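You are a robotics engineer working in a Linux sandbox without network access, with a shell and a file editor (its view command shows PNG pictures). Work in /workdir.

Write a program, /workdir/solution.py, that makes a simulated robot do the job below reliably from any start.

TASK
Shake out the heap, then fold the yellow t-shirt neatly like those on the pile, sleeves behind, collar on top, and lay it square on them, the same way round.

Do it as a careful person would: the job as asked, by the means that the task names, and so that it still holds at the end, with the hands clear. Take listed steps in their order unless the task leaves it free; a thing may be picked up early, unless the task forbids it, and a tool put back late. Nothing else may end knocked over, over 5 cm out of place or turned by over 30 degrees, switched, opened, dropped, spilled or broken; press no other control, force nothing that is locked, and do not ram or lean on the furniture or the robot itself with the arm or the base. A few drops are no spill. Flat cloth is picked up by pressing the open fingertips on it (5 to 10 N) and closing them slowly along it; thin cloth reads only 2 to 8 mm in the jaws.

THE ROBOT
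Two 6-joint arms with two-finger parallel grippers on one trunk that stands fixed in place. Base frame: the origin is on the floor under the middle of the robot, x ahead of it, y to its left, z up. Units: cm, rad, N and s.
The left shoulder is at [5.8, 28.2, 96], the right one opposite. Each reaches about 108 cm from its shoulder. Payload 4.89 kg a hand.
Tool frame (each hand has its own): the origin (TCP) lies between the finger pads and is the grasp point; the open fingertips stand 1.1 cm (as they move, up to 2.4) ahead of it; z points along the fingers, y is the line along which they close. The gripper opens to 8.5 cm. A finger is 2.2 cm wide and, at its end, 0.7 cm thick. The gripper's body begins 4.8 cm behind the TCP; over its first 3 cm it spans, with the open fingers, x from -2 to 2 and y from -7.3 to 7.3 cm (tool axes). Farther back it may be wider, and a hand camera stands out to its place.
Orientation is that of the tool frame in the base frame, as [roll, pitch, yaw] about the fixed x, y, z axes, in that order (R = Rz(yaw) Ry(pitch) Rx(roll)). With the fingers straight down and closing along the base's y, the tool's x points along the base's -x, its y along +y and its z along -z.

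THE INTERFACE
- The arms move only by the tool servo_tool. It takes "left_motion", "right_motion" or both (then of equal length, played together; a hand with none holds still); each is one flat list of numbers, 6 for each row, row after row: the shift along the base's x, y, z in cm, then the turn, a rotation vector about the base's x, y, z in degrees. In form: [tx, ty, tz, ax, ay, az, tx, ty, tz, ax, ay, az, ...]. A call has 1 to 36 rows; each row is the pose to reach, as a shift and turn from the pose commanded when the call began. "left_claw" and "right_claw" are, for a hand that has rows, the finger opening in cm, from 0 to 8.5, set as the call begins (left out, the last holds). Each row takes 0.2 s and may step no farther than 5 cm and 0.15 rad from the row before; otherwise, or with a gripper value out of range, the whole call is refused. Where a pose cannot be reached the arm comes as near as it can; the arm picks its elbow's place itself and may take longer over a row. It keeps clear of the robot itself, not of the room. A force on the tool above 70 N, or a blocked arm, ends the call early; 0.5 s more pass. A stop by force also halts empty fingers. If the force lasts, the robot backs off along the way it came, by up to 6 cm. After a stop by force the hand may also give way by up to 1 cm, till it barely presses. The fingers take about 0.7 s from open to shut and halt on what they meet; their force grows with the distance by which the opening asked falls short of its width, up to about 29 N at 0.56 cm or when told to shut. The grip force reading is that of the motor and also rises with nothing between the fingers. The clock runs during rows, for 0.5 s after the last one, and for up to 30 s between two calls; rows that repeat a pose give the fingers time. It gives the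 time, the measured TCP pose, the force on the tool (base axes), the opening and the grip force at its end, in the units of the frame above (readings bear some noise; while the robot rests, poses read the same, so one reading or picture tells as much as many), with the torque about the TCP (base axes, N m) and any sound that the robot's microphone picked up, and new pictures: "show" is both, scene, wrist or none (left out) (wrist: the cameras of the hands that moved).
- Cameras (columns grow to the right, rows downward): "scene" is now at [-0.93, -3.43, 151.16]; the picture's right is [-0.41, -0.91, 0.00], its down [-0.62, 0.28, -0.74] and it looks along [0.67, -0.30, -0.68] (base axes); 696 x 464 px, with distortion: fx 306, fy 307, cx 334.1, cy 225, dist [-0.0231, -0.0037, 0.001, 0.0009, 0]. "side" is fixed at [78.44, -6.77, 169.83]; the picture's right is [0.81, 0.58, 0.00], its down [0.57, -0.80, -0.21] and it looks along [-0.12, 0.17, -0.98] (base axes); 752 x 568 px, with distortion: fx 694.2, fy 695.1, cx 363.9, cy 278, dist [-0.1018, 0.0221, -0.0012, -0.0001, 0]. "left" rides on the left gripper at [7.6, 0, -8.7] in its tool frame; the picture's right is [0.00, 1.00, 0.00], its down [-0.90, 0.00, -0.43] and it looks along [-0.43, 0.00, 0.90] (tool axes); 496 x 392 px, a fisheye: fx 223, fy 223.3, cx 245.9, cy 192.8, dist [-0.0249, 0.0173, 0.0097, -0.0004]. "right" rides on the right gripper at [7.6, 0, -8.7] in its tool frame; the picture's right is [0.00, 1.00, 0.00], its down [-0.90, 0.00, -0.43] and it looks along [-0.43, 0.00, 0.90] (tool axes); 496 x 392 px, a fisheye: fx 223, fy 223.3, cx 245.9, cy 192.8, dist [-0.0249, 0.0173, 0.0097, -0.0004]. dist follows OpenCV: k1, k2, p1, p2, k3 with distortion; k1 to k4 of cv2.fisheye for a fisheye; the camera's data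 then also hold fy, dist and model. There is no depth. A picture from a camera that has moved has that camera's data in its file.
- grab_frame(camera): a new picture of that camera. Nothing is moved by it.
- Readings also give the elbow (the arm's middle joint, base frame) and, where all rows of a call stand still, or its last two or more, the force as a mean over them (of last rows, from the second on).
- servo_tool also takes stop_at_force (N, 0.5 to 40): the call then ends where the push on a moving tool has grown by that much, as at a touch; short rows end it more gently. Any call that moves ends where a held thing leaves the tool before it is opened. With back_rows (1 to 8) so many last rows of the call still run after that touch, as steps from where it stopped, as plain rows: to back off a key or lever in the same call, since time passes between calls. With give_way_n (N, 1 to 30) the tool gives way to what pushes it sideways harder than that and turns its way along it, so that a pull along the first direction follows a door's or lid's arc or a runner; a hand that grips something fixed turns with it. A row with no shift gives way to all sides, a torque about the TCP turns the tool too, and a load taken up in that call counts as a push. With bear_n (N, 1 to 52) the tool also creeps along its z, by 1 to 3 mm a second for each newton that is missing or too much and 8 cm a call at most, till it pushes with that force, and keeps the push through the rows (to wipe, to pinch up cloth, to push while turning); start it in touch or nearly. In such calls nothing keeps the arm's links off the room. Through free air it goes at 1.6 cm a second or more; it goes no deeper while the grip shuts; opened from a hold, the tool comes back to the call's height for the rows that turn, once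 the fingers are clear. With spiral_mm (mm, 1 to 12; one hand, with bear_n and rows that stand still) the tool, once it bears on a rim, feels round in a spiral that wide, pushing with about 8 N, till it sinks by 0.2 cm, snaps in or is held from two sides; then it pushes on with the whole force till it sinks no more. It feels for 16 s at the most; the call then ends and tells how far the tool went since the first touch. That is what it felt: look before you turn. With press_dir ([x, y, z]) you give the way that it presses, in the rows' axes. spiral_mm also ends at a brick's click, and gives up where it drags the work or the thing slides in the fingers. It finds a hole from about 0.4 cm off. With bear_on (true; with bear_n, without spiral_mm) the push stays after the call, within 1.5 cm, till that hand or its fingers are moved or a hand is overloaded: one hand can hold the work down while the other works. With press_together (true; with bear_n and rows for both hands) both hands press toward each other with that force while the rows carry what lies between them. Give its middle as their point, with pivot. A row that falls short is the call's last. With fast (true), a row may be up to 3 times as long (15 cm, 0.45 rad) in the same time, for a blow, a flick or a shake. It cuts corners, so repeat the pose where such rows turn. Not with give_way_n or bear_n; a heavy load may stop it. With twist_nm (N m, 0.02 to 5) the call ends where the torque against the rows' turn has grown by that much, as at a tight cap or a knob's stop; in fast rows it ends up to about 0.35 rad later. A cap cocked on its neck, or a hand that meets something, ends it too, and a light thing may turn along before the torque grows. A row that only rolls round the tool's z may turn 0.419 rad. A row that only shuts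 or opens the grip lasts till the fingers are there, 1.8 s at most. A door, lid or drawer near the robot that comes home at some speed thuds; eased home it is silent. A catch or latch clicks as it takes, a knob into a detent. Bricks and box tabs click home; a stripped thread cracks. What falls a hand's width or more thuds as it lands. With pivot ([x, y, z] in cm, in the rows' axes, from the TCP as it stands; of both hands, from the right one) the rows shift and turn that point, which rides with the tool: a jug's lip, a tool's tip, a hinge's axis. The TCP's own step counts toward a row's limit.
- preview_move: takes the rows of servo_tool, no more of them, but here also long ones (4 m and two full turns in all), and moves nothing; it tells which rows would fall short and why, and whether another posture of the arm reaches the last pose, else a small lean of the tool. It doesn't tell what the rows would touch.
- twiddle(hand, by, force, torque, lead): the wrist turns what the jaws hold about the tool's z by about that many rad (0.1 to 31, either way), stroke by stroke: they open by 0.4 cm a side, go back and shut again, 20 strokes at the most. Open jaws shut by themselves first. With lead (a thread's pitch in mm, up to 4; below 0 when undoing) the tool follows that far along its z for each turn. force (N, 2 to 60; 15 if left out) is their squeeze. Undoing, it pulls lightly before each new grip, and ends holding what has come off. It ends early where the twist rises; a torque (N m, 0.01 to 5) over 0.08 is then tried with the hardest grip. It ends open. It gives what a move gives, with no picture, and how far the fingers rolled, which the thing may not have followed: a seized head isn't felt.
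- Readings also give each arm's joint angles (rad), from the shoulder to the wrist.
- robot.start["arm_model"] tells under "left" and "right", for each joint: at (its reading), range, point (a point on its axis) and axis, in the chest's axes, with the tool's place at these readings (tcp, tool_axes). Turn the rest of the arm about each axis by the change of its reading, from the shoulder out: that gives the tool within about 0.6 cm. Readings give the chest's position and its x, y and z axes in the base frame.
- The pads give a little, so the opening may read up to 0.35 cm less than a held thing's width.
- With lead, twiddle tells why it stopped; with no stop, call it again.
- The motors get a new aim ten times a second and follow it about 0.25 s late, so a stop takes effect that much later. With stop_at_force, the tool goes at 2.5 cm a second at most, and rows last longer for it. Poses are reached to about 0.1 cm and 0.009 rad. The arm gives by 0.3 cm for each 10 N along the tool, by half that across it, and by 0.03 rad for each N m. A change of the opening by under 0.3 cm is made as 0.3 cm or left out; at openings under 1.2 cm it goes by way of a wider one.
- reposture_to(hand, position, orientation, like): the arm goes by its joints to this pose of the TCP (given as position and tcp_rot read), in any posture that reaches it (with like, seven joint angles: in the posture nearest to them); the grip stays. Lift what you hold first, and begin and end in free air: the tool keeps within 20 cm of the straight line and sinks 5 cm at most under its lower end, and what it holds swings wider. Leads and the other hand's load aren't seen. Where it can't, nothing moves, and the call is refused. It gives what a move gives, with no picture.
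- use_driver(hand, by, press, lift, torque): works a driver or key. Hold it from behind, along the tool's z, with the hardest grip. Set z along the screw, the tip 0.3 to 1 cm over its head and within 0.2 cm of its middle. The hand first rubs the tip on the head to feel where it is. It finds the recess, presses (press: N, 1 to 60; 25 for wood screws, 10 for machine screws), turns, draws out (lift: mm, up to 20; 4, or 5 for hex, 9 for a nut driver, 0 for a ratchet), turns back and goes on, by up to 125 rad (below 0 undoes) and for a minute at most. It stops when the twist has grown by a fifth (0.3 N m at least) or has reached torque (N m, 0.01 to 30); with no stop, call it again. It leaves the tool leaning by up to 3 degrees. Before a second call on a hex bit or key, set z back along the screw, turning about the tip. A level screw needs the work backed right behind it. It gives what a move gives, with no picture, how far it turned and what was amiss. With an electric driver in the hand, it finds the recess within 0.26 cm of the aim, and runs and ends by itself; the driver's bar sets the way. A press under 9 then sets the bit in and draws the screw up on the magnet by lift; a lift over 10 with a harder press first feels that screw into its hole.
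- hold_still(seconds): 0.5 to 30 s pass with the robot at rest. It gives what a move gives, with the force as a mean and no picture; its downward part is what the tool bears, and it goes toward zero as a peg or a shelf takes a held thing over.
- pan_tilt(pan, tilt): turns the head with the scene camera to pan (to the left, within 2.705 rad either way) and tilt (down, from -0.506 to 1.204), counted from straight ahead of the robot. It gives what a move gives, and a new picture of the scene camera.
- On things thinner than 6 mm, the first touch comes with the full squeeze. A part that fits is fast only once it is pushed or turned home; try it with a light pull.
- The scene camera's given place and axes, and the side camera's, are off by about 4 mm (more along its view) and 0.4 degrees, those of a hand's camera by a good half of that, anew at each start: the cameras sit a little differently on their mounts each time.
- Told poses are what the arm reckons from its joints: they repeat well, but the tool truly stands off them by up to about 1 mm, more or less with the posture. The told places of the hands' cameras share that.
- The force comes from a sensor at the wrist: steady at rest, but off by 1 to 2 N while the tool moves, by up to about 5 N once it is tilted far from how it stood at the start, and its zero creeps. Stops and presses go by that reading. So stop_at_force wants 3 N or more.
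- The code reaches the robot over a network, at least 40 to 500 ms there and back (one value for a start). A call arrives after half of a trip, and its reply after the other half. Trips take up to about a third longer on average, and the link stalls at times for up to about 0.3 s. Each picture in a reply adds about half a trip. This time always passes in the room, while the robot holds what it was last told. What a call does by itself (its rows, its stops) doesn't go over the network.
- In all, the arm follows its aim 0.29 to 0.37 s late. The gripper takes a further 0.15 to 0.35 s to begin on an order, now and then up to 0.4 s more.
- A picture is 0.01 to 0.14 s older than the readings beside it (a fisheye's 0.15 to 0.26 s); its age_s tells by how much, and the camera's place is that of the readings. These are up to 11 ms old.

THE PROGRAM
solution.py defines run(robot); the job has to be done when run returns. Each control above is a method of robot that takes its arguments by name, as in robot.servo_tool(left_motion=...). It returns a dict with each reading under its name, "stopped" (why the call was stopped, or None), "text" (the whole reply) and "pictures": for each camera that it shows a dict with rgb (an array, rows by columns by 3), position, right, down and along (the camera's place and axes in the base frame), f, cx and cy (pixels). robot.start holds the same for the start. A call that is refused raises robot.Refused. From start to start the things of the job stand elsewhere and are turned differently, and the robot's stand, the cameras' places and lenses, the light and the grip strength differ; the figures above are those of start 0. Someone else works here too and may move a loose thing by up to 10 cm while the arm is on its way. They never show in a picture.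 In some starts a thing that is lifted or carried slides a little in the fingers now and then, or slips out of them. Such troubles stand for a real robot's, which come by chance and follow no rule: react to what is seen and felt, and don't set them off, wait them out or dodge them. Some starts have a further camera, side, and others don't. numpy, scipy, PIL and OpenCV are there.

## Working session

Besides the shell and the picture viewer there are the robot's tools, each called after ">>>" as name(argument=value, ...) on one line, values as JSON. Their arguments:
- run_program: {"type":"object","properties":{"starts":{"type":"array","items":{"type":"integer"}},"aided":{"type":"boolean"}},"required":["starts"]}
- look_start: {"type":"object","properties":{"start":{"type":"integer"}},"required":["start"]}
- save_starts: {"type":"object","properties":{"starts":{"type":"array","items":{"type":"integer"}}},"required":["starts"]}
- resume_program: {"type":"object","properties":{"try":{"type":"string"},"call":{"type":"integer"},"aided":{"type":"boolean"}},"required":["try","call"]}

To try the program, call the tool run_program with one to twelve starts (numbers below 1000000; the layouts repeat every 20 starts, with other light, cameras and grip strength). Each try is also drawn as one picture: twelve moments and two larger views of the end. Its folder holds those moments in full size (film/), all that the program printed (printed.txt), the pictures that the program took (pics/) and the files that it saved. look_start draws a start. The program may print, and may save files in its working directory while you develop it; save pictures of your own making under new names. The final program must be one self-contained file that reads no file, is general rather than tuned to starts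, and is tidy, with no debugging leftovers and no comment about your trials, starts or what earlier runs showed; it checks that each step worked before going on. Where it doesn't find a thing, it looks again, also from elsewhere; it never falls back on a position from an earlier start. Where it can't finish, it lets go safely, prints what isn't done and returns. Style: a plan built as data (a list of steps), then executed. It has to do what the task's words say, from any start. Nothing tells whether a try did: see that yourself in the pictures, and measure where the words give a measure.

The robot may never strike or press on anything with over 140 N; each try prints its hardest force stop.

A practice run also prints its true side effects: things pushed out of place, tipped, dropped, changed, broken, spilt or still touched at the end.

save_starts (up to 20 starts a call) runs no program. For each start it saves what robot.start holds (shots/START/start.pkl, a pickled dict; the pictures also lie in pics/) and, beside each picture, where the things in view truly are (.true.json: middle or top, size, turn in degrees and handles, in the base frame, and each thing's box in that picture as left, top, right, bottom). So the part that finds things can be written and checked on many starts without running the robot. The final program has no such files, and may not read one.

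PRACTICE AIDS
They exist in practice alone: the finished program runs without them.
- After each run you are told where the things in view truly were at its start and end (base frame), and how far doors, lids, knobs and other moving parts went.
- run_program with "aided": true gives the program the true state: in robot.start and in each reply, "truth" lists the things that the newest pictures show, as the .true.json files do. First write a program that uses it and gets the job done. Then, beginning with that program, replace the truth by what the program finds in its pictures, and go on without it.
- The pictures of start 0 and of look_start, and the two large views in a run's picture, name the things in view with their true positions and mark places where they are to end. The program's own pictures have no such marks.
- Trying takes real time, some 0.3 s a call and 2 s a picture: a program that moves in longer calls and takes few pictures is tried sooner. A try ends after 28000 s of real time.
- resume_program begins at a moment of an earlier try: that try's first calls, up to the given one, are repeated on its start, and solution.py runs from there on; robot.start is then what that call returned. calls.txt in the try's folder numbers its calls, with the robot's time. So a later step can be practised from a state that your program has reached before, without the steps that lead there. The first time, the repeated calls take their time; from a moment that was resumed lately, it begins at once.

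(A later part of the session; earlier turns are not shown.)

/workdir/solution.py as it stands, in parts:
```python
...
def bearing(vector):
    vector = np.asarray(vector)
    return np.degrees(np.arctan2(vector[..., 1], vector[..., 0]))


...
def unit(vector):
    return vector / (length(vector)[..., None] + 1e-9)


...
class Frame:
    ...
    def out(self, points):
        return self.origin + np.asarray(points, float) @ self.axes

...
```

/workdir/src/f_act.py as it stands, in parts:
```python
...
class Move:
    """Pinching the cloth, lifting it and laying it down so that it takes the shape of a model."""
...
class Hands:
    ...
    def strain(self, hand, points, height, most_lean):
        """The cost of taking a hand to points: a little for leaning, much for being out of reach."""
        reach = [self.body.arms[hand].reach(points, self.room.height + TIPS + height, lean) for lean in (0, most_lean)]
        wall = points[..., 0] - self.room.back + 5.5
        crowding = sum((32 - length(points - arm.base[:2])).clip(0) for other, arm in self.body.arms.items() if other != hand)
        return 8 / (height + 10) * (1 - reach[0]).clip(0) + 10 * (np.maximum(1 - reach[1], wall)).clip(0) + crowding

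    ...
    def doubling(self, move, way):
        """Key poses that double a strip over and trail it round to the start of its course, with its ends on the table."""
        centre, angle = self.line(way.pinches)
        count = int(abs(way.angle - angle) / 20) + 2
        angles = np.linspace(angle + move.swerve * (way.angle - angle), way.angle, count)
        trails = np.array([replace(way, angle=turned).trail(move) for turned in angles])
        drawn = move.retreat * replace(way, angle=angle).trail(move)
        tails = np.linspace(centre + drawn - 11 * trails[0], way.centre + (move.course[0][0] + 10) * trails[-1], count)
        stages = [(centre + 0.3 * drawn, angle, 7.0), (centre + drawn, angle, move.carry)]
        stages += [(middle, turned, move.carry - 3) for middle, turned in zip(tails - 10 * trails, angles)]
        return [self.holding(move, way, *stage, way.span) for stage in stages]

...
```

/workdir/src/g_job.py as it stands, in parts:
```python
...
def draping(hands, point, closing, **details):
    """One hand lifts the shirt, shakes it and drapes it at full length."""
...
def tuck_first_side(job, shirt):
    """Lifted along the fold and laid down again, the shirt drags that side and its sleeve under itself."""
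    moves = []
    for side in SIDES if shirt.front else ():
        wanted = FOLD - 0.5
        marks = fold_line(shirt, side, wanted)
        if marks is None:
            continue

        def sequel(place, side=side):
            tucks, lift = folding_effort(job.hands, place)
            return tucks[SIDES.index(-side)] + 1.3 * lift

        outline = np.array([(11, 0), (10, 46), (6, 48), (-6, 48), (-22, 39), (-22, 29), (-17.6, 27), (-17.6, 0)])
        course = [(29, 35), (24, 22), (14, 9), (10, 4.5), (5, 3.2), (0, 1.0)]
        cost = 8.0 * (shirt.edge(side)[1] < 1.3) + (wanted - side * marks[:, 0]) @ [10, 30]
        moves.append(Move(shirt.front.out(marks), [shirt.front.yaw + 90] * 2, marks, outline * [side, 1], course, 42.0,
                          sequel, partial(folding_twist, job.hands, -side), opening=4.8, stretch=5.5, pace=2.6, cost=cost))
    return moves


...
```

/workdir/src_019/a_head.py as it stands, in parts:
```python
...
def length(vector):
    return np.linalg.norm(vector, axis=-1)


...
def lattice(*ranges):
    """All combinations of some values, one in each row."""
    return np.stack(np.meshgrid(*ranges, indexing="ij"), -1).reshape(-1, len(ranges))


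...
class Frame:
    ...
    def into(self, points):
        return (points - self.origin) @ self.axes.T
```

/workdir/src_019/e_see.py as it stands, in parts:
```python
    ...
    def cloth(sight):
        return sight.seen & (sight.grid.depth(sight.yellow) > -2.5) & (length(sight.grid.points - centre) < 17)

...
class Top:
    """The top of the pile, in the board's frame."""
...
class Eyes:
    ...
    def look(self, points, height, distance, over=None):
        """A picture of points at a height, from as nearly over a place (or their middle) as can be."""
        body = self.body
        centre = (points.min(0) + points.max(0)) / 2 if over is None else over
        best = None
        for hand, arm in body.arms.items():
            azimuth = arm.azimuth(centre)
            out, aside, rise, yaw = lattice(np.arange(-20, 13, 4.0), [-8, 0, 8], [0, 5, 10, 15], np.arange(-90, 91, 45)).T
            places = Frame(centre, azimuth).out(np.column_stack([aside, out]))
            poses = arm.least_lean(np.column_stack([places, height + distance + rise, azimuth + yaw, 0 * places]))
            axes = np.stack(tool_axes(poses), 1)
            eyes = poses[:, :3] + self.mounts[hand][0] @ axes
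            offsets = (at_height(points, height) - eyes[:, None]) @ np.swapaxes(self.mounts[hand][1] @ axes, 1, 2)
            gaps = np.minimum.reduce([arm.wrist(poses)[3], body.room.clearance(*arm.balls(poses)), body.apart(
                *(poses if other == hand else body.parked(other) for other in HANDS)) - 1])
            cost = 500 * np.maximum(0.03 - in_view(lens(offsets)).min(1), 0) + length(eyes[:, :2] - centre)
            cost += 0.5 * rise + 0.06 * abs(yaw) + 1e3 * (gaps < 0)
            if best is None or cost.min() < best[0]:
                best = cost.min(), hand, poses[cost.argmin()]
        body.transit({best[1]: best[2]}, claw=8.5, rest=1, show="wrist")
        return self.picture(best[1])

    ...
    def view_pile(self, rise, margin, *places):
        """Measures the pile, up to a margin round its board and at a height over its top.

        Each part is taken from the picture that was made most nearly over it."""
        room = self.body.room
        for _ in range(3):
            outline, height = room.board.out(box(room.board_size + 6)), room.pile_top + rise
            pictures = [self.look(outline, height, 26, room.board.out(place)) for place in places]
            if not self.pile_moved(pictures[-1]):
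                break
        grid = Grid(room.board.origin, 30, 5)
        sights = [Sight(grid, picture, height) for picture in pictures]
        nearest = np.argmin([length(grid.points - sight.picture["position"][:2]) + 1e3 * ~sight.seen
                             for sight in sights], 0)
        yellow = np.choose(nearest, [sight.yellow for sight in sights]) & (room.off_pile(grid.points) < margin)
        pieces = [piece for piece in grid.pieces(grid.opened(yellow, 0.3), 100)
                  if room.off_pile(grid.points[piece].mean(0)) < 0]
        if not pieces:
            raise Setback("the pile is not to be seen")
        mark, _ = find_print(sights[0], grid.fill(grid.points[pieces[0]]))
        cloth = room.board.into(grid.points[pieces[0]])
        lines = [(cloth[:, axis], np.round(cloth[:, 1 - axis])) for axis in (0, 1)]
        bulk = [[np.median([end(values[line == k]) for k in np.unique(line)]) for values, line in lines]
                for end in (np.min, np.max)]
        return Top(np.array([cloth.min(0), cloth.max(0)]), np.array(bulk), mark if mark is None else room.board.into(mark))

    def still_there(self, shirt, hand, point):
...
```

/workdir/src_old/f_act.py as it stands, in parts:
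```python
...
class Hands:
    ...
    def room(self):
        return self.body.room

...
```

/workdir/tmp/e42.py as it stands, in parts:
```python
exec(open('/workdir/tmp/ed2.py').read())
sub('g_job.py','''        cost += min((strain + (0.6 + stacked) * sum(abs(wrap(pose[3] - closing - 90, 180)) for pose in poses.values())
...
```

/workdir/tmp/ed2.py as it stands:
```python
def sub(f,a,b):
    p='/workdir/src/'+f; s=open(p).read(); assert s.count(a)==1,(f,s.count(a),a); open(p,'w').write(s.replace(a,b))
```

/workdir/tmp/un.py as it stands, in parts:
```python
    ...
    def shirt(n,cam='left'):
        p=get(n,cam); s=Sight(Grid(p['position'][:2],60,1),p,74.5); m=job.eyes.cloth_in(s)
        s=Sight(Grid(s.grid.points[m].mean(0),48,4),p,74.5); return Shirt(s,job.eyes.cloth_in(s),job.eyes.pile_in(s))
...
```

```bash
cd /workdir && cat tmp/dryall.sh; cat tmp/dry.py; time bash tmp/dryall.sh 2>&1 | tail -60
```

```text
cd /workdir; (python3 tmp/dry.py 'range(0,10)' > tmp/d0.txt 2>&1 &  python3 tmp/dry.py 'range(10,20)' > tmp/d1.txt 2>&1; wait); cat tmp/d0.txt tmp/d1.txt | sed -E 's/ [0-9.]+s( |$)/ /g'; python3 -c "
import cv2,numpy as np
cv2.imwrite('/workdir/tmp/dry.png',np.vstack([cv2.imread('/workdir/tmp/dry0.png'),cv2.imread('/workdir/tmp/dry10.png')]))"
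import os,glob,sys
os.chdir('/workdir/tmp'); exec(open('/workdir/devx.py').read())
sys.path.insert(0,'/workdir'); from fake import Fake
class FS:
    def __init__(s,place,poly,prt):
        s.grid=g=Grid(place.out(np.mean(poly,0)),48,4)
        def fill(P):
            m=np.zeros((g.size,g.size),np.uint8); cv2.fillPoly(m,[(g.cells(place.out(P))[:,::-1]*8).astype(np.int32)],1,shift=3); return m>0
        s.mask=fill(poly); s.seen=np.ones_like(s.mask); el=lambda v,a,b: fill(np.array([0,v])+heading(np.arange(0,360,20))*[a,b])&prt
        r,d=el(29.3,2.8,1.5),el(22,5.3,2); s.yellow=s.mask&~r&~d; s.red=r*0.6; s.blue=s.yellow*-0.8; s.light=d*-0.9
def half(f): return np.array([(0,0),(f[0],0),(f[1],45.7),*PATTERN[6:]])
def draw(im,P,c,closed=True): cv2.polylines(im,[((np.array([125,100])-P)[:,::-1]*2.2*8).astype(np.int32)],closed,c,1,cv2.LINE_AA,3)
ims=[]
_tr=Body.transit
def tr(self,goals,**o):
    try: return _tr(self,goals,**o)
    except Setback as e:
        pickle.dump((k,self.poses(),goals),open('tf_%d_%d.pkl'%(k,it),'wb')); print('TF',{h:p.round().tolist() for h,p in self.poses().items()},{h:p.round().tolist() for h,p in goals.items()}); raise
Body.transit=tr
for k in eval(sys.argv[1]):
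    f=Fake(k); job=Job(f); b=job.body; room=b.room=job.room=true_room(k); room.left=room.right+145; H=job.hands=Hands(b,job.eyes)
    job.eyes.still_there=lambda *a:True; job.eyes.view_pile=lambda *r:Top(np.array([[-10,-11.5],[10.5,10.5]]),None,None); room.height=73.6; room.pile_top=78.6
    T=[t for t in f.start['truth'] if t['name']=='yellow t-shirt'][0]; c=np.array(T['centre'][:2]); tip=np.array(T['own_corners'][2][:2])
    poly=heading(np.arange(-80,261,20))*9; poly=np.vstack([poly,[(-1.4,-11.5),(1.4,-11.5)]]); fs=FS(Frame(c,bearing(c-tip)),poly,False)
    im=np.full((250,340,3),255,np.uint8); draw(im,room.board.out(box(room.board_size)),(0,0,0)); draw(im,np.array([(room.front,room.right),(room.back,room.right),(room.back,room.left),(room.front,room.left)]),(0,0,0))
    out=[]
    for it in range(7):
        sh=Shirt(fs,fs.mask,fs.mask&False); t=time.process_time()
        try: job.eyes.look(spaced(sh.outline,6.0),74,26)
        except Setback as e: out.append('LOOKFAIL '+str({h:p.round() for h,p in b.poses().items()}))
        try: n,move,way=job.choose(sh)
        except Setback as e: out.append('FAIL '+str(e)); break
        t=time.process_time()-t; job.tried[n]+=1; job.let_go=way.ends()
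        keys=[way.pinches,*H.lifting(move,way),*H.laying(move,way)]
        pin=' '.join('%d/%d'%(abs(wrap(p[3]+90-move.closings[0 if len(way.pinches)==1 else int(np.argmin(length(move.points-p[:2])))],180)),length(p[4:])) for p in way.pinches.values())
        out.append(f"{'ABCDEF'[n]}{'h' if n==2 and abs(move.marks[0,1]-move.marks[1,1])<5 else ''} {H.line(way.pinches)[1]:.0f}>{way.angle:.0f} [{pin}] L{max(length(p[4:]) for q in keys for p in q.values()):.0f}/{max(length(p[4:]) for p in keys[-1].values()):.0f} m{b.course_margin(keys):.1f} {t:.1f}s")
        if n==5: out.append('at %s sw%s r%s c%d '%(move.points.mean(0).round(),move.swerve,move.retreat,move.cost)+' '.join('%d,%d'%tuple(p[4:]@heading(p[3])*np.sign(heading(p[3])@(q['left']-q['right'])[:2]) for p in q.values()) for q in keys)+' tw '+str([round(wrap(keys[-1][h][3]-keys[0][h][3]-way.angle+H.line(way.pinches)[1])) for h in HANDS]))
        try: H.make(move,way,sh)
        except Setback as e: out.append('SETBACK '+str(e))
        H.touches=[73.6]; room.height=73.6; room.pile_top=78.6
        if n==5: break
        s=np.sign(move.marks[0,0]); Fh=FOLD
        poly=[np.array([(0,-2),(8,18),(9,43),(1,41),(-7,22)]),mirrored([(17.6,0),(17.6,28),(27,33),(25,35)]),mirrored(PATTERN),np.vstack([half(Fh)*[s,1],PATTERN[::-1]*[-s,1]]),mirrored(half(Fh))][n]
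        fs=FS(way.place(),poly,n>=2); draw(im,way.place().out(poly),[(200,200,200),(255,150,0),(0,170,0),(0,0,255),(255,0,255)][n])
    print(k,int(f.s['t']),' | '.join(out),flush=True); cv2.putText(im,str(k),(3,14),0,.5,(0,0,255),1); ims.append(im)
while len(ims)%5: ims.append(ims[0]*0)
cv2.imwrite('dry%s.png'%sys.argv[1][6:8].strip(',)'),np.vstack([np.hstack(ims[i:i+5]) for i in range(0,len(ims),5)]))
if len(sys.argv)>2:
    for K in keys: print({h:p.round().tolist() for h,p in K.items()},'apart %.1f'%b.apart(K['left'],K['right']),'spare %.1f'%b.arms['right'].wrist(K['right'])[3])
0 188 A 15>10 [0/0] L30/0 m2.6 | B 90>68 [0/0 0/0] L24/0 m1.2 | Ch 67>60 [0/0 0/0] L48/30 m0.8 | D 149>90 [0/0 37/40] L42/0 m0.8 | E 90>90 [0/0 0/0] L0/0 m2.6 | F -2>91 [0/10 0/20] L25/20 m0.1 | at [78.  6.] sw0.0 r0.0 c0 -10,20 -10,20 -5,25 -10,25 -10,19 -10,20 -10,20 -10,19 -10,20 -10,20 -10,20 -10,20 -10,20 -10,20 tw [0, 0]
1 188 A 17>20 [0/0] L24/0 m1.4 | B 100>75 [0/0 0/0] L24/0 m1.0 | Ch 75>60 [0/0 0/0] L48/6 m0.9 | D 149>90 [0/0 45/40] L48/0 m0.9 | E 90>90 [0/0 0/0] L0/0 m2.6 | F -2>93 [0/10 0/20] L30/20 m0.1 | at [78.  6.] sw0.0 r0.0 c0 -10,19 -5,24 0,29 -10,29 -9,20 -10,20 -10,20 -10,19 -9,19 -9,19 -9,19 -9,19 -9,19 -9,19 tw [0, 0]
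2 185 A 0>0 [0/0] L6/0 m1.0 | B 79>75 [0/0 0/0] L18/0 m0.9 | Ch 75>8 [0/0 0/0] L72/6 m1.1 | D 98>98 [0/0 0/20] L30/6 m0.8 | E 97>97 [0/0 0/0] L0/0 m1.6 | F 6>88 [0/0 0/30] L30/30 m1.1 | at [80.  8.] sw0.0 r0.0 c0 0,30 0,30 0,30 0,30 0,30 0,30 0,30 0,29 0,30 0,30 0,30 0,30 0,30 0,30 tw [0, 0]
3 188 A 7>10 [0/0] L24/0 m1.1 | B 90>75 [0/0 0/0] L24/0 m0.7 | Ch 75>22 [0/0 0/0] L66/12 m0.8 | D 112>98 [0/0 0/0] L42/0 m0.8 | E 98>98 [0/0 0/10] L10/0 m1.1 | F 5>103 [0/10 0/20] L30/20 m0.1 | at [79.  7.] sw0.0 r0.0 c0 -10,20 -5,25 0,30 -10,20 -10,20 -10,20 -9,19 -10,20 -10,20 -10,20 -10,20 -10,20 -10,20 -10,20 tw [0, 0]
4 188 A 33>30 [0/0] L30/0 m2.3 | B 109>98 [0/0 0/0] L18/0 m0.9 | Ch 97>60 [0/0 0/0] L24/0 m1.0 | D 150>90 [0/0 0/0] L24/0 m0.9 | E 90>90 [0/0 0/0] L0/0 m2.6 | F -2>88 [0/10 0/20] L30/20 m0.1 | at [72. -5.] sw0.0 r0.0 c0 -9,19 -4,24 0,29 -9,19 -10,20 -9,19 -10,20 -10,20 -10,20 -10,20 -10,20 -10,20 -10,20 -10,20 tw [0, 0]
5 182 A 12>10 [0/0] L12/0 m1.0 | B 90>75 [0/0 0/0] L18/0 m0.9 | Ch 75>0 [0/0 0/0] L60/30 m0.4 | D 90>90 [0/0 0/0] L30/0 m0.0 | E 90>90 [0/0 0/0] L0/0 m2.6 | F -2>82 [0/10 0/20] L20/20 m0.1 | at [75.  7.] sw0.0 r0.0 c0 -10,20 -10,20 -10,20 -10,20 -9,19 -10,20 -10,20 -10,20 -10,20 -10,20 -10,20 -10,20 -10,20 -10,20 tw [0, 0]
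6 189 A 13>10 [0/0] L30/0 m1.7 | B 90>75 [0/0 0/0] L24/0 m1.2 | Ch 75>52 [0/0 0/0] L36/6 m0.6 | D 142>90 [0/0 15/20] L42/0 m1.3 | E 90>90 [0/0 0/0] L0/0 m1.1 | F -2>85 [0/5 0/20] L45/25 m0.1 | at [81.  9.] sw0.0 r0.0 c14 -4,19 -4,25 0,30 -4,44 -5,25 -5,25 -5,25 -5,25 -5,25 -5,25 -5,25 -5,25 -5,25 -5,25 tw [0, 0]
7 188 A 6>10 [0/0] L24/0 m1.5 | B 90>90 [0/0 0/0] L18/0 m1.3 | Ch 90>45 [0/0 0/0] L30/6 m0.8 | D 135>98 [0/0 0/0] L30/0 m0.8 | E 98>98 [0/0 0/0] L0/0 m2.6 | F 5>92 [0/5 0/15] L25/15 m0.8 | at [77. -0.] sw0.0 r0.0 c1 -5,15 -5,15 0,25 -5,20 -5,14 -5,15 -5,15 -4,14 -5,15 -5,15 -5,15 -5,15 -5,15 -5,15 tw [0, 0]
8 183 A 11>10 [0/0] L18/0 m1.0 | B 90>68 [0/0 0/0] L24/0 m0.8 | Ch 67>0 [0/9 0/0] L72/30 m-0.1 | D 90>98 [0/0 0/0] L48/0 m1.0 | E 98>98 [0/0 0/15] L15/6 m1.3 | F 5>83 [0/10 0/20] L45/20 m0.1 | at [76. 16.] sw0.0 r0.0 c0 -10,20 -10,20 -10,20 -10,45 -10,19 -9,20 -10,19 -10,20 -10,20 -10,20 -10,20 -10,20 -10,20 tw [0, 0]
9 186 A -10>10 [0/0] L18/0 m1.2 | B 90>68 [0/0 0/0] L30/6 m0.6 | Ch 67>0 [0/15 0/0] L78/18 m-0.1 | D 90>90 [0/0 0/0] L30/0 m0.1 | E 90>90 [0/0 0/0] L0/0 m2.6 | F -2>99 [0/10 0/20] L25/20 m0.5 | at [76.  7.] sw0.0 r0.0 c0 -10,20 -10,20 -5,25 -10,25 -10,20 -10,20 -10,20 -10,19 -10,20 -10,20 -10,20 -10,20 -10,20 -10,20 -10,20 tw [0, 0]
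10 186 A 3>0 [0/0] L24/0 m1.1 | B 79>90 [0/0 0/0] L30/24 m0.4 | Ch 90>45 [0/0 0/0] L60/36 m0.9 | D 133>90 [0/0 67/45] L60/0 m0.9 | E 90>90 [0/0 0/10] L10/6 m1.7 | F -2>90 [0/10 0/20] L45/20 m0.1 | at [78. 18.] sw0.0 r0.0 c0 -10,19 -10,19 -10,19 -10,45 -10,35 -10,20 -10,20 -10,20 -10,20 -10,20 -10,20 -10,20 -10,20 -10,20 tw [0, 0]
11 188 A 22>20 [0/0] L30/0 m1.7 | B 100>98 [0/0 0/0] L18/0 m1.6 | Ch 97>38 [0/0 0/0] L54/0 m0.9 | D 127>90 [0/0 0/0] L30/0 m1.3 | E 90>90 [0/0 0/0] L0/0 m2.6 | F -2>91 [0/10 0/20] L30/20 m0.1 | at [76.  2.] sw0.0 r0.0 c2 -10,20 -5,25 0,30 -10,20 -10,20 -10,20 -10,20 -10,20 -10,20 -10,20 -10,20 -10,20 -10,20 -10,20 tw [0, 0]
12 187 A 0>0 [0/0] L36/0 m0.9 | B 79>75 [0/0 0/0] L18/0 m1.7 | Ch 75>45 [0/0 0/0] L30/6 m0.8 | D 135>98 [0/0 0/0] L48/0 m1.1 | E 98>98 [0/0 0/20] L20/6 m1.2 | F 5>92 [0/10 0/20] L30/20 m0.1 | at [80.  8.] sw0.0 r0.0 c22 -10,20 -5,25 0,30 -10,25 -10,20 -10,20 -10,20 -10,20 -10,20 -10,20 -10,20 -10,20 -10,20 -10,20 tw [0, 0]
13 188 A -7>-10 [0/0] L18/0 m1.0 | B 69>75 [0/0 0/0] L36/30 m0.3 | Ch 75>52 [0/10 0/0] L42/18 m0.0 | D 145>82 [7/5 30/25] L48/0 m0.1 | E 82>83 [0/0 0/20] L20/12 m2.3 | F -8>76 [0/0 22/45] L45/45 m0.2 | at [70. 40.] sw0.0 r12.0 c24 0,44 0,44 0,44 0,44 0,45 0,44 0,45 0,45 0,44 0,44 0,44 0,45 0,45 0,45 tw [0, 15]
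14 184 A 29>10 [0/0] L12/0 m1.0 | B 90>75 [0/0 0/0] L24/6 m0.5 | Ch 75>0 [0/5 0/0] L72/18 m0.1 | D 90>90 [0/0 0/0] L30/0 m0.0 | E 90>90 [0/0 0/0] L0/0 m2.6 | F -2>87 [0/10 0/20] L25/20 m0.1 | at [75.  8.] sw0.0 r0.0 c0 -10,20 -10,20 -10,20 -10,24 -10,20 -10,20 -10,20 -10,20 -9,19 -9,19 -9,19 -9,19 -9,19 -9,19 tw [0, 0]
15 184 A 3>10 [0/0] L12/0 m1.1 | B 90>68 [0/0 0/0] L24/0 m0.4 | Ch 67>-8 [0/10 0/0] L60/18 m0.6 | D 83>90 [0/0 0/0] L12/0 m1.0 | E 90>90 [0/0 0/0] L0/0 m2.6 | F -2>80 [0/0 0/30] L40/30 m1.0 | at [80. 12.] sw0.0 r0.0 c0 0,30 0,30 0,30 0,39 0,30 0,30 0,29 0,30 0,30 0,30 0,30 0,30 0,30 0,30 tw [0, 0]
16 186 A 34>10 [0/0] L18/0 m1.7 | B 90>90 [0/0 0/0] L36/36 m0.9 | Ch 90>0 [0/5 0/0] L72/36 m-0.6 | D 90>90 [0/0 0/0] L42/0 m1.0 | E 90>90 [0/0 0/4] L5/0 m1.0 | F -2>92 [0/9 0/19] L45/20 m0.1 | at [80. 13.] sw0.0 r0.0 c0 -10,19 -10,19 -5,24 -10,45 -9,30 -10,20 -9,19 -10,20 -10,20 -10,20 -10,20 -10,20 -10,20 -10,20 tw [0, 0]
17 184 A -10>0 [0/0] L12/0 m2.2 | B 79>75 [0/0 0/0] L18/0 m1.4 | Ch 75>8 [0/0 0/0] L72/0 m0.8 | D 98>98 [0/0 0/0] L24/0 m0.9 | E 97>97 [0/0 0/0] L0/0 m2.6 | F 5>89 [0/0 0/30] L30/30 m1.1 | at [79.  8.] sw0.0 r0.0 c0 0,30 0,30 0,30 0,30 0,30 0,30 0,30 0,30 0,30 0,30 0,30 0,30 0,30 0,30 tw [0, 0]
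18 182 A -0>10 [0/0] L24/0 m1.3 | B 90>82 [0/0 0/0] L24/18 m0.4 | Ch 82>0 [0/0 0/0] L72/54 m-0.2 | D 90>90 [0/0 0/0] L42/0 m0.8 | E 90>90 [0/0 0/5] L5/0 m0.9 | F -2>87 [0/5 0/25] L45/25 m0.2 | at [77. 19.] sw0.0 r0.0 c0 -5,25 -5,25 -5,25 -5,45 -4,45 -5,25 -5,25 -5,25 -5,25 -5,25 -5,25 -5,25 -5,25 -5,25 tw [0, 0]
19 189 A 26>30 [0/0] L18/0 m1.4 | B 109>82 [0/0 0/0] L24/0 m1.6 | Ch 82>45 [0/0 0/0] L30/6 m1.0 | D 135>82 [0/0 0/0] L24/0 m0.5 | E 83>83 [0/0 0/0] L0/0 m2.6 | F -10>75 [0/10 0/20] L25/20 m0.1 | at [72. -2.] sw0.0 r0.0 c0 -10,19 -10,19 -5,25 -10,19 -9,20 -10,20 -10,20 -10,19 -9,19 -9,19 -9,19 -9,19 -9,19 -9,19 tw [0, 0]
real	2m51.319s
user	4m39.126s
sys	0m20.017s
```

```bash
cd /workdir && awk 'length>120 {print FILENAME": "FNR": "length}' src/*.py; cp -r src src_020; cat src/*.py > solution.py; python3 -m py_compile solution.py && python3 -m pyflakes solution.py 2>&1 | head
```

```text
src/e_see.py: 133: 122
src/e_see.py: 222: 123
src/f_act.py: 82: 126
src/f_act.py: 184: 123
src/g_job.py: 74: 122
src/g_job.py: 145: 123
src/g_job.py: 289: 121
python3.13: No module named pyflakes
```

```bash
cd /workdir && cat > tmp/e43.py <<'EOF'
exec(open('/workdir/tmp/ed2.py').read())
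sub('e_see.py','''            out, aside, rise, yaw = lattice(np.arange(-20, 13, 4.0), [-8, 0, 8], [0, 5, 10, 15], np.arange(-90, 91, 45)).T
''','''            out, aside, rise, yaw = lattice(range(-20, 13, 4), [-8.0, 0.0, 8.0], [0, 5, 10, 15], range(-90, 91, 45)).T
''')
sub('e_see.py','''        return Top(np.array([cloth.min(0), cloth.max(0)]), np.array(bulk), mark if mark is None else room.board.into(mark))
''','''        mark = None if mark is None else room.board.into(mark)
        return Top(np.array([cloth.min(0), cloth.max(0)]), np.array(bulk), mark)
''')
sub('f_act.py','''        crowding = sum((32 - length(points - arm.base[:2])).clip(0) for other, arm in self.body.arms.items() if other != hand)
''','''        other, = (arm for name, arm in self.body.arms.items() if name != hand)
        crowding = (32 - length(points - other.base[:2])).clip(0)
''')
sub('f_act.py','''        tails = np.linspace(centre + drawn - 11 * trails[0], way.centre + (move.course[0][0] + 10) * trails[-1], count)
''','''        tails = np.linspace(centre + drawn - 11 * trails[0], way.centre + (move.course[0][0] + 10) * trails[-1], count)
''')
EOF
cat tmp/ed2.py; sed -n 184p src/f_act.py; sed -n '74p;145p;289p' src/g_job.py
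```

```text
def sub(f,a,b):
    p='/workdir/src/'+f; s=open(p).read(); assert s.count(a)==1,(f,s.count(a),a); open(p,'w').write(s.replace(a,b))
        """Key poses that double a strip over and trail it round to the start of its course, with its ends on the table."""
    return [draping(job.hands, tip + inset * unit(shirt.centre - tip), bearing(shirt.centre - tip) + 90, cost=40.0 * rank)
                          sequel, partial(folding_twist, job.hands, -side), opening=4.8, stretch=5.5, pace=2.6, cost=cost))
        """Whether the shirt lies square within the pile's edges, with nothing sticking out and its print like theirs."""
```

```bash
cd /workdir && cat >> tmp/e43.py <<'EOF'
sub('f_act.py','''"""Key poses that double a strip over and trail it round to the start of its course, with its ends on the table."""''',
'''"""Key poses that double a strip over and trail it round to its course, with its ends on the table."""''')
sub('g_job.py','''    return [draping(job.hands, tip + inset * unit(shirt.centre - tip), bearing(shirt.centre - tip) + 90, cost=40.0 * rank)
''','''    return [draping(job.hands, tip + inset * unit(shirt.centre - tip), bearing(shirt.centre - tip) + 90, cost=40 * rank)
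''')
sub('g_job.py','''        moves.append(Move(shirt.front.out(marks), [shirt.front.yaw + 90] * 2, marks, outline * [side, 1], course, 42.0,
                          sequel, partial(folding_twist, job.hands, -side), opening=4.8, stretch=5.5, pace=2.6, cost=cost))
''','''        outlook = partial(folding_twist, job.hands, -side)
        moves.append(Move(shirt.front.out(marks), [shirt.front.yaw + 90] * 2, marks, outline * [side, 1], course, 42.0,
                          sequel, outlook, opening=4.8, stretch=5.5, pace=2.6, cost=cost))
''')
sub('g_job.py','''"""Whether the shirt lies square within the pile's edges, with nothing sticking out and its print like theirs."""''',
'''"""Whether the shirt lies square on the pile, with nothing sticking out and its print like theirs."""''')
EOF
python3 tmp/e43.py && awk 'length>120 {print FILENAME": "FNR": "length}' src/*.py; rm -rf src_020; cp -r src src_020; cat src/*.py > solution.py; python3 -m py_compile solution.py; python3 tmp/dry.py '[5]' | cut -c1-260
```

```text
5 182 A 12>10 [0/0] L12/0 m1.0 0.6s | B 90>75 [0/0 0/0] L18/0 m0.9 0.4s | Ch 75>0 [0/0 0/0] L60/30 m0.4 0.7s | D 90>90 [0/0 0/0] L30/0 m0.0 8.8s | E 90>90 [0/0 0/0] L0/0 m2.6 0.2s | F -2>82 [0/10 0/20] L20/20 m0.1 1.2s | at [75.  7.] sw0.0 r0.0 c0 -10,20 -10,2
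```

>>> run_program(starts=[1053,1073,1003,1004,1005,1007,1009,1011,1014,1017,1019,1022], aided=false)

```text
start 1053: the program ran to its end; ended at 769 s after 250 calls; force stops 0; side effects: none; picture: runs/020_start1053/film.png
truly, at the start (base frame, cm): yellow t-shirt middle [72.0, 47.0, 77.5], its own corners (two of the hem, then the upper outer ends) [[74.9, 54.4, 74.2], [74.4, 46.5, 74.2], [62.0, 48.4, 74.1], [80.7, 50.5, 74.3]], the middle of its top edge [64.2, 39.7, 74.2], 18% lying open; folded yellow t-shirt middle [42.5, 60.5, 77.9], turned -103.0 degrees; folded yellow t-shirt middle [43.5, 60.3, 75.8], turned -106.0 degrees; shirt board middle [43.1, 60.7, 74.4], turned -104.0 degrees
truly, at the end (base frame, cm): yellow t-shirt middle [40.6, 60.5, 80.5], its own corners (two of the hem, then the upper outer ends) [[51.5, 62.7, 79.4], [48.4, 50.0, 79.6], [45.9, 56.1, 81.1], [46.2, 60.8, 80.6]], the middle of its top edge [53.5, 58.1, 79.1], 29% lying open; folded yellow t-shirt middle [42.5, 60.6, 77.9], turned -103.0 degrees; folded yellow t-shirt middle [43.5, 60.3, 75.8], turned -106.0 degrees; shirt board middle [43.1, 60.7, 74.4], turned -104.0 degrees
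14 s: shake out the heap
49 s: spread the shirt
86 s: spread the shirt
126 s: spread the shirt
166 s: spread the shirt
202 s: spread the shirt
238 s: shake out the heap
278 s: spread the shirt
Setback: the cloth is not in the fingers
315 s: shake out the heap
352 s: spread the shirt
393 s: spread the shirt
Setback: the cloth is not in the fingers
439 s: spread the shirt
476 s: spread the shirt
516 s: spread the shirt
Setback: the cloth is not in the fingers
559 s: spread the shirt
594 s: lay it flat, face up
636 s: fold one side and its sleeve behind
684 s: fold the other side behind
708 s: fold it in half onto the pile
Done: the shirt lies folded on the pile

start 1073: the program ran to its end; ended at 984 s after 291 calls; force stops 0; side effects: none; picture: runs/020_start1073/film.png
truly, at the start (base frame, cm): yellow t-shirt middle [72.0, 47.0, 77.5], its own corners (two of the hem, then the upper outer ends) [[74.9, 54.4, 74.2], [74.4, 46.5, 74.2], [62.0, 48.4, 74.1], [80.7, 50.5, 74.3]], the middle of its top edge [64.2, 39.7, 74.2], 18% lying open; folded yellow t-shirt middle [42.5, 60.5, 77.9], turned -103.0 degrees; folded yellow t-shirt middle [43.5, 60.3, 75.8], turned -106.0 degrees; shirt board middle [43.1, 60.7, 74.4], turned -104.0 degrees
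truly, at the end (base frame, cm): yellow t-shirt middle [55.2, 30.0, 74.9], its own corners (two of the hem, then the upper outer ends) [[30.1, 34.9, 74.2], [36.5, 27.1, 74.2], [67.5, 36.1, 74.3], [66.6, 30.1, 74.5]], the middle of its top edge [76.4, 28.7, 74.9], 50% lying open; folded yellow t-shirt middle [42.7, 60.6, 77.9], turned -103.0 degrees; folded yellow t-shirt middle [43.6, 60.3, 75.8], turned -106.0 degrees; shirt board middle [43.2, 60.7, 74.4], turned -104.0 degrees
14 s: shake out the heap
46 s: spread the shirt
88 s: spread the shirt
126 s: spread the shirt
167 s: lay it flat, face up
211 s: shake out the heap
248 s: spread the shirt
291 s: spread the shirt
331 s: lay it flat, face up
373 s: fold one side and its sleeve behind
433 s: fold the other side behind
459 s: fold it in half onto the pile
Setback: the shirt does not lie neatly on the pile
520 s: lay it flat, face up
Setback: the cloth is not in the fingers
557 s: lay it flat, face up
Setback: the cloth is not in the fingers
594 s: lay it flat, face up
Setback: the cloth is not in the fingers
628 s: shake out the heap
664 s: spread the shirt
703 s: lay it flat, face up
745 s: shake out the heap
776 s: spread the shirt
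815 s: spread the shirt
857 s: lay it flat, face up
898 s: fold one side and its sleeve behind
965 s: fold the other side behind
Not done: fold the other side behind; fold it in half onto the pile

start 1003: the program ran to its end; ended at 240 s after 77 calls; force stops 0; side effects: none; picture: runs/020_start1003/film.png
truly, at the start (base frame, cm): yellow t-shirt middle [78.9, -8.8, 77.5], its own corners (two of the hem, then the upper outer ends) [[79.7, -0.9, 74.2], [81.2, -8.7, 74.2], [68.8, -10.1, 74.1], [86.4, -3.2, 74.3]], the middle of its top edge [73.3, -17.9, 74.2], 18% lying open; folded yellow t-shirt middle [47.0, 12.0, 77.9], turned -76.0 degrees; folded yellow t-shirt middle [48.0, 13.2, 75.8], turned -78.0 degrees; shirt board middle [47.4, 12.4, 74.4], turned -77.0 degrees
truly, at the end (base frame, cm): yellow t-shirt middle [45.4, 12.1, 80.1], its own corners (two of the hem, then the upper outer ends) [[57.0, 19.9, 80.4], [58.3, 10.3, 80.6], [47.4, 14.4, 79.7], [50.0, 10.0, 80.6]], the middle of its top edge [56.2, 15.1, 80.2], 28% lying open; folded yellow t-shirt middle [47.0, 12.0, 77.9], turned -76.0 degrees; folded yellow t-shirt middle [48.0, 13.2, 75.8], turned -78.0 degrees; shirt board middle [47.4, 12.4, 74.4], turned -77.0 degrees
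10 s: shake out the heap
41 s: spread the shirt
81 s: lay it flat, face up
119 s: fold one side and its sleeve behind
169 s: fold the other side behind
195 s: fold it in half onto the pile
Done: the shirt lies folded on the pile

start 1004: the program ran to its end; ended at 354 s after 102 calls; force stops 0; side effects: none; picture: runs/020_start1004/film.png
truly, at the start (base frame, cm): yellow t-shirt middle [75.6, -11.3, 77.5], its own corners (two of the hem, then the upper outer ends) [[73.0, -3.7, 74.2], [77.7, -10.1, 74.2], [67.2, -16.8, 74.1], [79.9, -2.9, 74.3]], the middle of its top edge [74.6, -21.9, 74.2], 18% lying open; folded yellow t-shirt middle [41.1, -0.7, 77.9], turned -91.0 degrees; folded yellow t-shirt middle [42.0, -0.4, 75.8], turned -94.0 degrees; shirt board middle [41.7, -0.4, 74.4], turned -92.0 degrees
truly, at the end (base frame, cm): yellow t-shirt middle [40.7, -1.0, 80.2], its own corners (two of the hem, then the upper outer ends) [[53.6, 5.3, 79.6], [51.6, -6.4, 79.9], [45.3, 0.3, 79.7], [45.4, -2.6, 80.9]], the middle of its top edge [52.3, -2.8, 79.9], 29% lying open; folded yellow t-shirt middle [41.1, -0.7, 77.9], turned -91.0 degrees; folded yellow t-shirt middle [42.0, -0.4, 75.8], turned -94.0 degrees; shirt board middle [41.7, -0.4, 74.4], turned -92.0 degrees
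11 s: shake out the heap
50 s: spread the shirt
90 s: spread the shirt
136 s: spread the shirt
178 s: lay it flat, face up
221 s: fold one side and its sleeve behind
275 s: fold the other side behind
304 s: fold it in half onto the pile
Done: the shirt lies folded on the pile

start 1005: the program ran to its end; ended at 935 s after 300 calls; force stops 0; side effects: none; picture: runs/020_start1005/film.png
truly, at the start (base frame, cm): yellow t-shirt middle [75.1, 7.3, 77.5], its own corners (two of the hem, then the upper outer ends) [[75.3, 15.2, 74.2], [77.5, 7.6, 74.2], [65.2, 5.2, 74.1], [82.1, 13.5, 74.3]], the middle of its top edge [70.2, -2.2, 74.2], 18% lying open; folded yellow t-shirt middle [42.8, 18.3, 77.9], turned -97.0 degrees; folded yellow t-shirt middle [43.7, 18.0, 75.8], turned -99.0 degrees; shirt board middle [43.3, 18.5, 74.4], turned -98.0 degrees
truly, at the end (base frame, cm): yellow t-shirt middle [81.2, 7.6, 74.7], its own corners (two of the hem, then the upper outer ends) [[86.5, 33.0, 74.3], [78.2, 32.2, 75.0], [76.5, -5.3, 74.1], [77.8, -2.7, 74.1]], the middle of its top edge [81.0, -14.2, 74.2], 54% lying open; folded yellow t-shirt middle [43.7, 18.0, 75.8], turned -99.0 degrees; folded yellow t-shirt middle [42.8, 18.3, 77.9], turned -97.0 degrees; shirt board middle [43.3, 18.5, 74.4], turned -98.0 degrees
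10 s: shake out the heap
41 s: spread the shirt
82 s: spread the shirt
123 s: lay it flat, face up
165 s: lay it flat, face up
203 s: lay it flat, face up
243 s: spread the shirt
280 s: lay it flat, face up
326 s: lay it flat, face up
368 s: lay it flat, face up
410 s: spread the shirt
452 s: lay it flat, face up
493 s: lay it flat, face up
530 s: lay it flat, face up
565 s: spread the shirt
603 s: lay it flat, face up
642 s: lay it flat, face up
678 s: lay it flat, face up
718 s: shake out the heap
753 s: spread the shirt
793 s: spread the shirt
835 s: lay it flat, face up
876 s: fold one side and its sleeve behind
917 s: fold the other side behind
Not done: fold the other side behind; fold it in half onto the pile

start 1007: the program ran to its end; ended at 348 s after 102 calls; force stops 0; side effects: none; picture: runs/020_start1007/film.png
truly, at the start (base frame, cm): yellow t-shirt middle [80.1, -4.8, 77.5], its own corners (two of the hem, then the upper outer ends) [[81.2, 3.2, 74.2], [82.5, -4.6, 74.2], [70.1, -5.8, 74.1], [87.8, 0.7, 74.3]], the middle of its top edge [74.3, -13.7, 74.2], 18% lying open; folded yellow t-shirt middle [45.7, -0.7, 77.9], turned -87.0 degrees; folded yellow t-shirt middle [46.7, -0.1, 75.8], turned -90.0 degrees; shirt board middle [46.3, -0.4, 74.4], turned -88.0 degrees
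truly, at the end (base frame, cm): yellow t-shirt middle [45.4, -0.3, 80.2], its own corners (two of the hem, then the upper outer ends) [[57.4, 5.4, 80.1], [56.1, -3.7, 81.8], [47.8, 1.1, 80.1], [49.8, -2.5, 80.5]], the middle of its top edge [57.2, -0.9, 80.8], 29% lying open; folded yellow t-shirt middle [45.7, -0.7, 77.9], turned -87.0 degrees; folded yellow t-shirt middle [46.7, -0.1, 75.8], turned -90.0 degrees; shirt board middle [46.3, -0.4, 74.4], turned -88.0 degrees
11 s: shake out the heap
47 s: spread the shirt
88 s: spread the shirt
132 s: spread the shirt
174 s: lay it flat, face up
217 s: fold one side and its sleeve behind
267 s: fold the other side behind
296 s: fold it in half onto the pile
Done: the shirt lies folded on the pile

start 1009: the program ran to its end; ended at 334 s after 103 calls; force stops 0; side effects: none; picture: runs/020_start1009/film.png
truly, at the start (base frame, cm): yellow t-shirt middle [75.0, -4.1, 77.5], its own corners (two of the hem, then the upper outer ends) [[78.2, 3.2, 74.2], [77.3, -4.6, 74.2], [65.0, -2.2, 74.1], [83.8, -1.0, 74.3]], the middle of its top edge [66.8, -11.0, 74.2], 18% lying open; folded yellow t-shirt middle [45.1, 20.3, 77.9], turned -80.0 degrees; folded yellow t-shirt middle [46.3, 21.5, 75.8], turned -83.0 degrees; shirt board middle [45.6, 20.6, 74.4], turned -81.0 degrees
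truly, at the end (base frame, cm): yellow t-shirt middle [44.3, 20.0, 80.2], its own corners (two of the hem, then the upper outer ends) [[56.0, 25.0, 79.9], [56.5, 15.3, 79.7], [47.4, 21.4, 79.4], [47.3, 22.7, 80.1]], the middle of its top edge [56.1, 21.7, 80.1], 27% lying open; folded yellow t-shirt middle [45.1, 20.3, 77.9], turned -80.0 degrees; folded yellow t-shirt middle [46.3, 21.5, 75.8], turned -83.0 degrees; shirt board middle [45.6, 20.6, 74.4], turned -81.0 degrees
9 s: shake out the heap
45 s: spread the shirt
83 s: spread the shirt
128 s: spread the shirt
169 s: lay it flat, face up
214 s: fold one side and its sleeve behind
258 s: fold the other side behind
284 s: fold it in half onto the pile
Done: the shirt lies folded on the pile

start 1011: the program ran to its end; ended at 232 s after 77 calls; force stops 0; side effects: none; picture: runs/020_start1011/film.png
truly, at the start (base frame, cm): yellow t-shirt middle [81.6, -7.6, 77.5], its own corners (two of the hem, then the upper outer ends) [[80.4, 0.3, 74.2], [83.9, -6.8, 74.2], [72.3, -11.5, 74.1], [87.4, -0.2, 74.3]], the middle of its top edge [78.6, -17.9, 74.2], 18% lying open; folded yellow t-shirt middle [46.3, 1.7, 77.9], turned -88.0 degrees; folded yellow t-shirt middle [47.2, 2.2, 75.8], turned -90.0 degrees; shirt board middle [46.8, 2.0, 74.4], turned -89.0 degrees
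truly, at the end (base frame, cm): yellow t-shirt middle [45.0, 1.1, 80.2], its own corners (two of the hem, then the upper outer ends) [[57.5, 8.0, 79.6], [56.4, -4.2, 80.7], [50.3, -0.7, 79.7], [48.5, -1.1, 80.2]], the middle of its top edge [56.6, 1.9, 79.8], 28% lying open; folded yellow t-shirt middle [46.3, 1.7, 77.9], turned -88.0 degrees; folded yellow t-shirt middle [47.2, 2.2, 75.8], turned -90.0 degrees; shirt board middle [46.8, 2.0, 74.4], turned -89.0 degrees
10 s: shake out the heap
43 s: spread the shirt
79 s: lay it flat, face up
117 s: fold one side and its sleeve behind
161 s: fold the other side behind
186 s: fold it in half onto the pile
Done: the shirt lies folded on the pile

start 1014: the program ran to its end; ended at 910 s after 286 calls; force stops 0; side effects: none; picture: runs/020_start1014/film.png
truly, at the start (base frame, cm): yellow t-shirt middle [77.4, 4.4, 77.5], its own corners (two of the hem, then the upper outer ends) [[75.4, 12.1, 74.2], [79.6, 5.4, 74.2], [68.6, -0.5, 74.1], [82.4, 12.4, 74.3]], the middle of its top edge [75.5, -6.1, 74.2], 18% lying open; folded yellow t-shirt middle [46.2, 19.7, 77.9], turned -92.0 degrees; folded yellow t-shirt middle [47.1, 19.8, 75.8], turned -95.0 degrees; shirt board middle [46.8, 19.9, 74.4], turned -93.0 degrees
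truly, at the end (base frame, cm): yellow t-shirt middle [83.7, 8.5, 74.7], its own corners (two of the hem, then the upper outer ends) [[69.2, -13.8, 74.2], [78.5, -13.4, 74.9], [84.4, 21.7, 74.1], [89.5, 18.8, 74.4]], the middle of its top edge [92.1, 28.4, 74.3], 52% lying open; folded yellow t-shirt middle [46.3, 19.6, 77.9], turned -92.0 degrees; folded yellow t-shirt middle [47.1, 19.8, 75.8], turned -95.0 degrees; shirt board middle [46.8, 19.9, 74.4], turned -93.0 degrees
10 s: shake out the heap
41 s: spread the shirt
80 s: spread the shirt
124 s: spread the shirt
163 s: lay it flat, face up
201 s: fold one side and its sleeve behind
246 s: fold the other side behind
267 s: fold the other side behind
291 s: fold one side and its sleeve behind
331 s: fold the other side behind
356 s: fold it in half onto the pile
Setback: the shirt does not lie neatly on the pile
420 s: lay it flat, face up
463 s: spread the shirt
503 s: spread the shirt
545 s: spread the shirt
590 s: lay it flat, face up
630 s: spread the shirt
672 s: spread the shirt
Setback: a move was stopped: stopped in row 3 (right hand): the arm was blocked (forearm on something outside); the commanded pose is now the measured one
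687 s: shake out the heap
721 s: spread the shirt
762 s: spread the shirt
806 s: fold one side and its sleeve behind
851 s: fold one side and its sleeve behind
892 s: fold the other side behind
Not done: fold the other side behind; fold it in half onto the pile

start 1017: the program ran to its end; ended at 330 s after 105 calls; force stops 0; side effects: none; picture: runs/020_start1017/film.png
truly, at the start (base frame, cm): yellow t-shirt middle [77.1, 1.3, 77.5], its own corners (two of the hem, then the upper outer ends) [[80.3, 8.7, 74.2], [79.4, 0.8, 74.2], [67.1, 3.1, 74.1], [85.9, 4.5, 74.3]], the middle of its top edge [69.0, -5.6, 74.2], 18% lying open; folded yellow t-shirt middle [39.3, 11.5, 77.9], turned -90.0 degrees; folded yellow t-shirt middle [40.2, 11.9, 75.8], turned -92.0 degrees; shirt board middle [39.9, 11.8, 74.4], turned -91.0 degrees
truly, at the end (base frame, cm): yellow t-shirt middle [38.4, 10.3, 80.1], its own corners (two of the hem, then the upper outer ends) [[50.6, 13.8, 79.5], [49.2, 5.1, 80.0], [42.2, 9.2, 79.6], [43.6, 12.3, 79.6]], the middle of its top edge [50.4, 11.3, 79.7], 27% lying open; folded yellow t-shirt middle [38.7, 11.6, 77.9], turned -92.0 degrees; folded yellow t-shirt middle [40.1, 11.9, 75.8], turned -93.0 degrees; shirt board middle [39.9, 11.8, 74.4], turned -91.0 degrees
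10 s: shake out the heap
44 s: spread the shirt
81 s: spread the shirt
127 s: spread the shirt
169 s: lay it flat, face up
212 s: fold one side and its sleeve behind
255 s: fold the other side behind
281 s: fold it in half onto the pile
Done: the shirt lies folded on the pile

start 1019: the program ran to its end; ended at 234 s after 77 calls; force stops 0; side effects: none; picture: runs/020_start1019/film.png
truly, at the start (base frame, cm): yellow t-shirt middle [73.0, -7.3, 77.5], its own corners (two of the hem, then the upper outer ends) [[71.4, 0.5, 74.2], [75.3, -6.4, 74.2], [63.9, -11.6, 74.1], [78.4, 0.4, 74.3]], the middle of its top edge [70.5, -17.6, 74.2], 18% lying open; folded yellow t-shirt middle [41.2, 8.0, 77.9], turned -104.0 degrees; folded yellow t-shirt middle [42.2, 7.8, 75.8], turned -106.0 degrees; shirt board middle [41.8, 8.1, 74.4], turned -105.0 degrees
truly, at the end (base frame, cm): yellow t-shirt middle [40.7, 7.6, 80.2], its own corners (two of the hem, then the upper outer ends) [[54.5, 9.9, 79.7], [50.9, 0.7, 80.3], [44.4, 6.8, 80.1], [43.9, 5.6, 80.2]], the middle of its top edge [51.5, 4.0, 79.8], 29% lying open; folded yellow t-shirt middle [41.2, 8.0, 77.9], turned -104.0 degrees; folded yellow t-shirt middle [42.2, 7.8, 75.8], turned -106.0 degrees; shirt board middle [41.8, 8.1, 74.4], turned -105.0 degrees
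9 s: shake out the heap
45 s: spread the shirt
82 s: lay it flat, face up
122 s: fold one side and its sleeve behind
164 s: fold the other side behind
188 s: fold it in half onto the pile
Done: the shirt lies folded on the pile

start 1022: the program ran to its end; ended at 330 s after 102 calls; force stops 0; side effects: none; picture: runs/020_start1022/film.png
truly, at the start (base frame, cm): yellow t-shirt middle [73.2, -1.3, 77.5], its own corners (two of the hem, then the upper outer ends) [[75.1, 6.5, 74.2], [75.6, -1.4, 74.2], [63.1, -1.3, 74.1], [81.3, 3.4, 74.3]], the middle of its top edge [66.5, -9.6, 74.2], 18% lying open; folded yellow t-shirt middle [40.3, 12.3, 77.9], turned -90.0 degrees; folded yellow t-shirt middle [41.2, 12.5, 75.8], turned -93.0 degrees; shirt board middle [40.9, 12.5, 74.4], turned -92.0 degrees
truly, at the end (base frame, cm): yellow t-shirt middle [39.3, 12.2, 80.1], its own corners (two of the hem, then the upper outer ends) [[52.5, 17.7, 80.5], [52.1, 5.1, 80.4], [42.8, 13.4, 80.1], [43.8, 9.1, 79.7]], the middle of its top edge [50.3, 11.2, 80.0], 28% lying open; folded yellow t-shirt middle [40.3, 12.3, 77.9], turned -90.0 degrees; folded yellow t-shirt middle [41.2, 12.5, 75.8], turned -93.0 degrees; shirt board middle [40.9, 12.5, 74.4], turned -92.0 degrees
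10 s: shake out the heap
45 s: spread the shirt
80 s: spread the shirt
125 s: spread the shirt
168 s: lay it flat, face up
206 s: fold one side and its sleeve behind
252 s: fold the other side behind
279 s: fold it in half onto the pile
Done: the shirt lies folded on the pile
```

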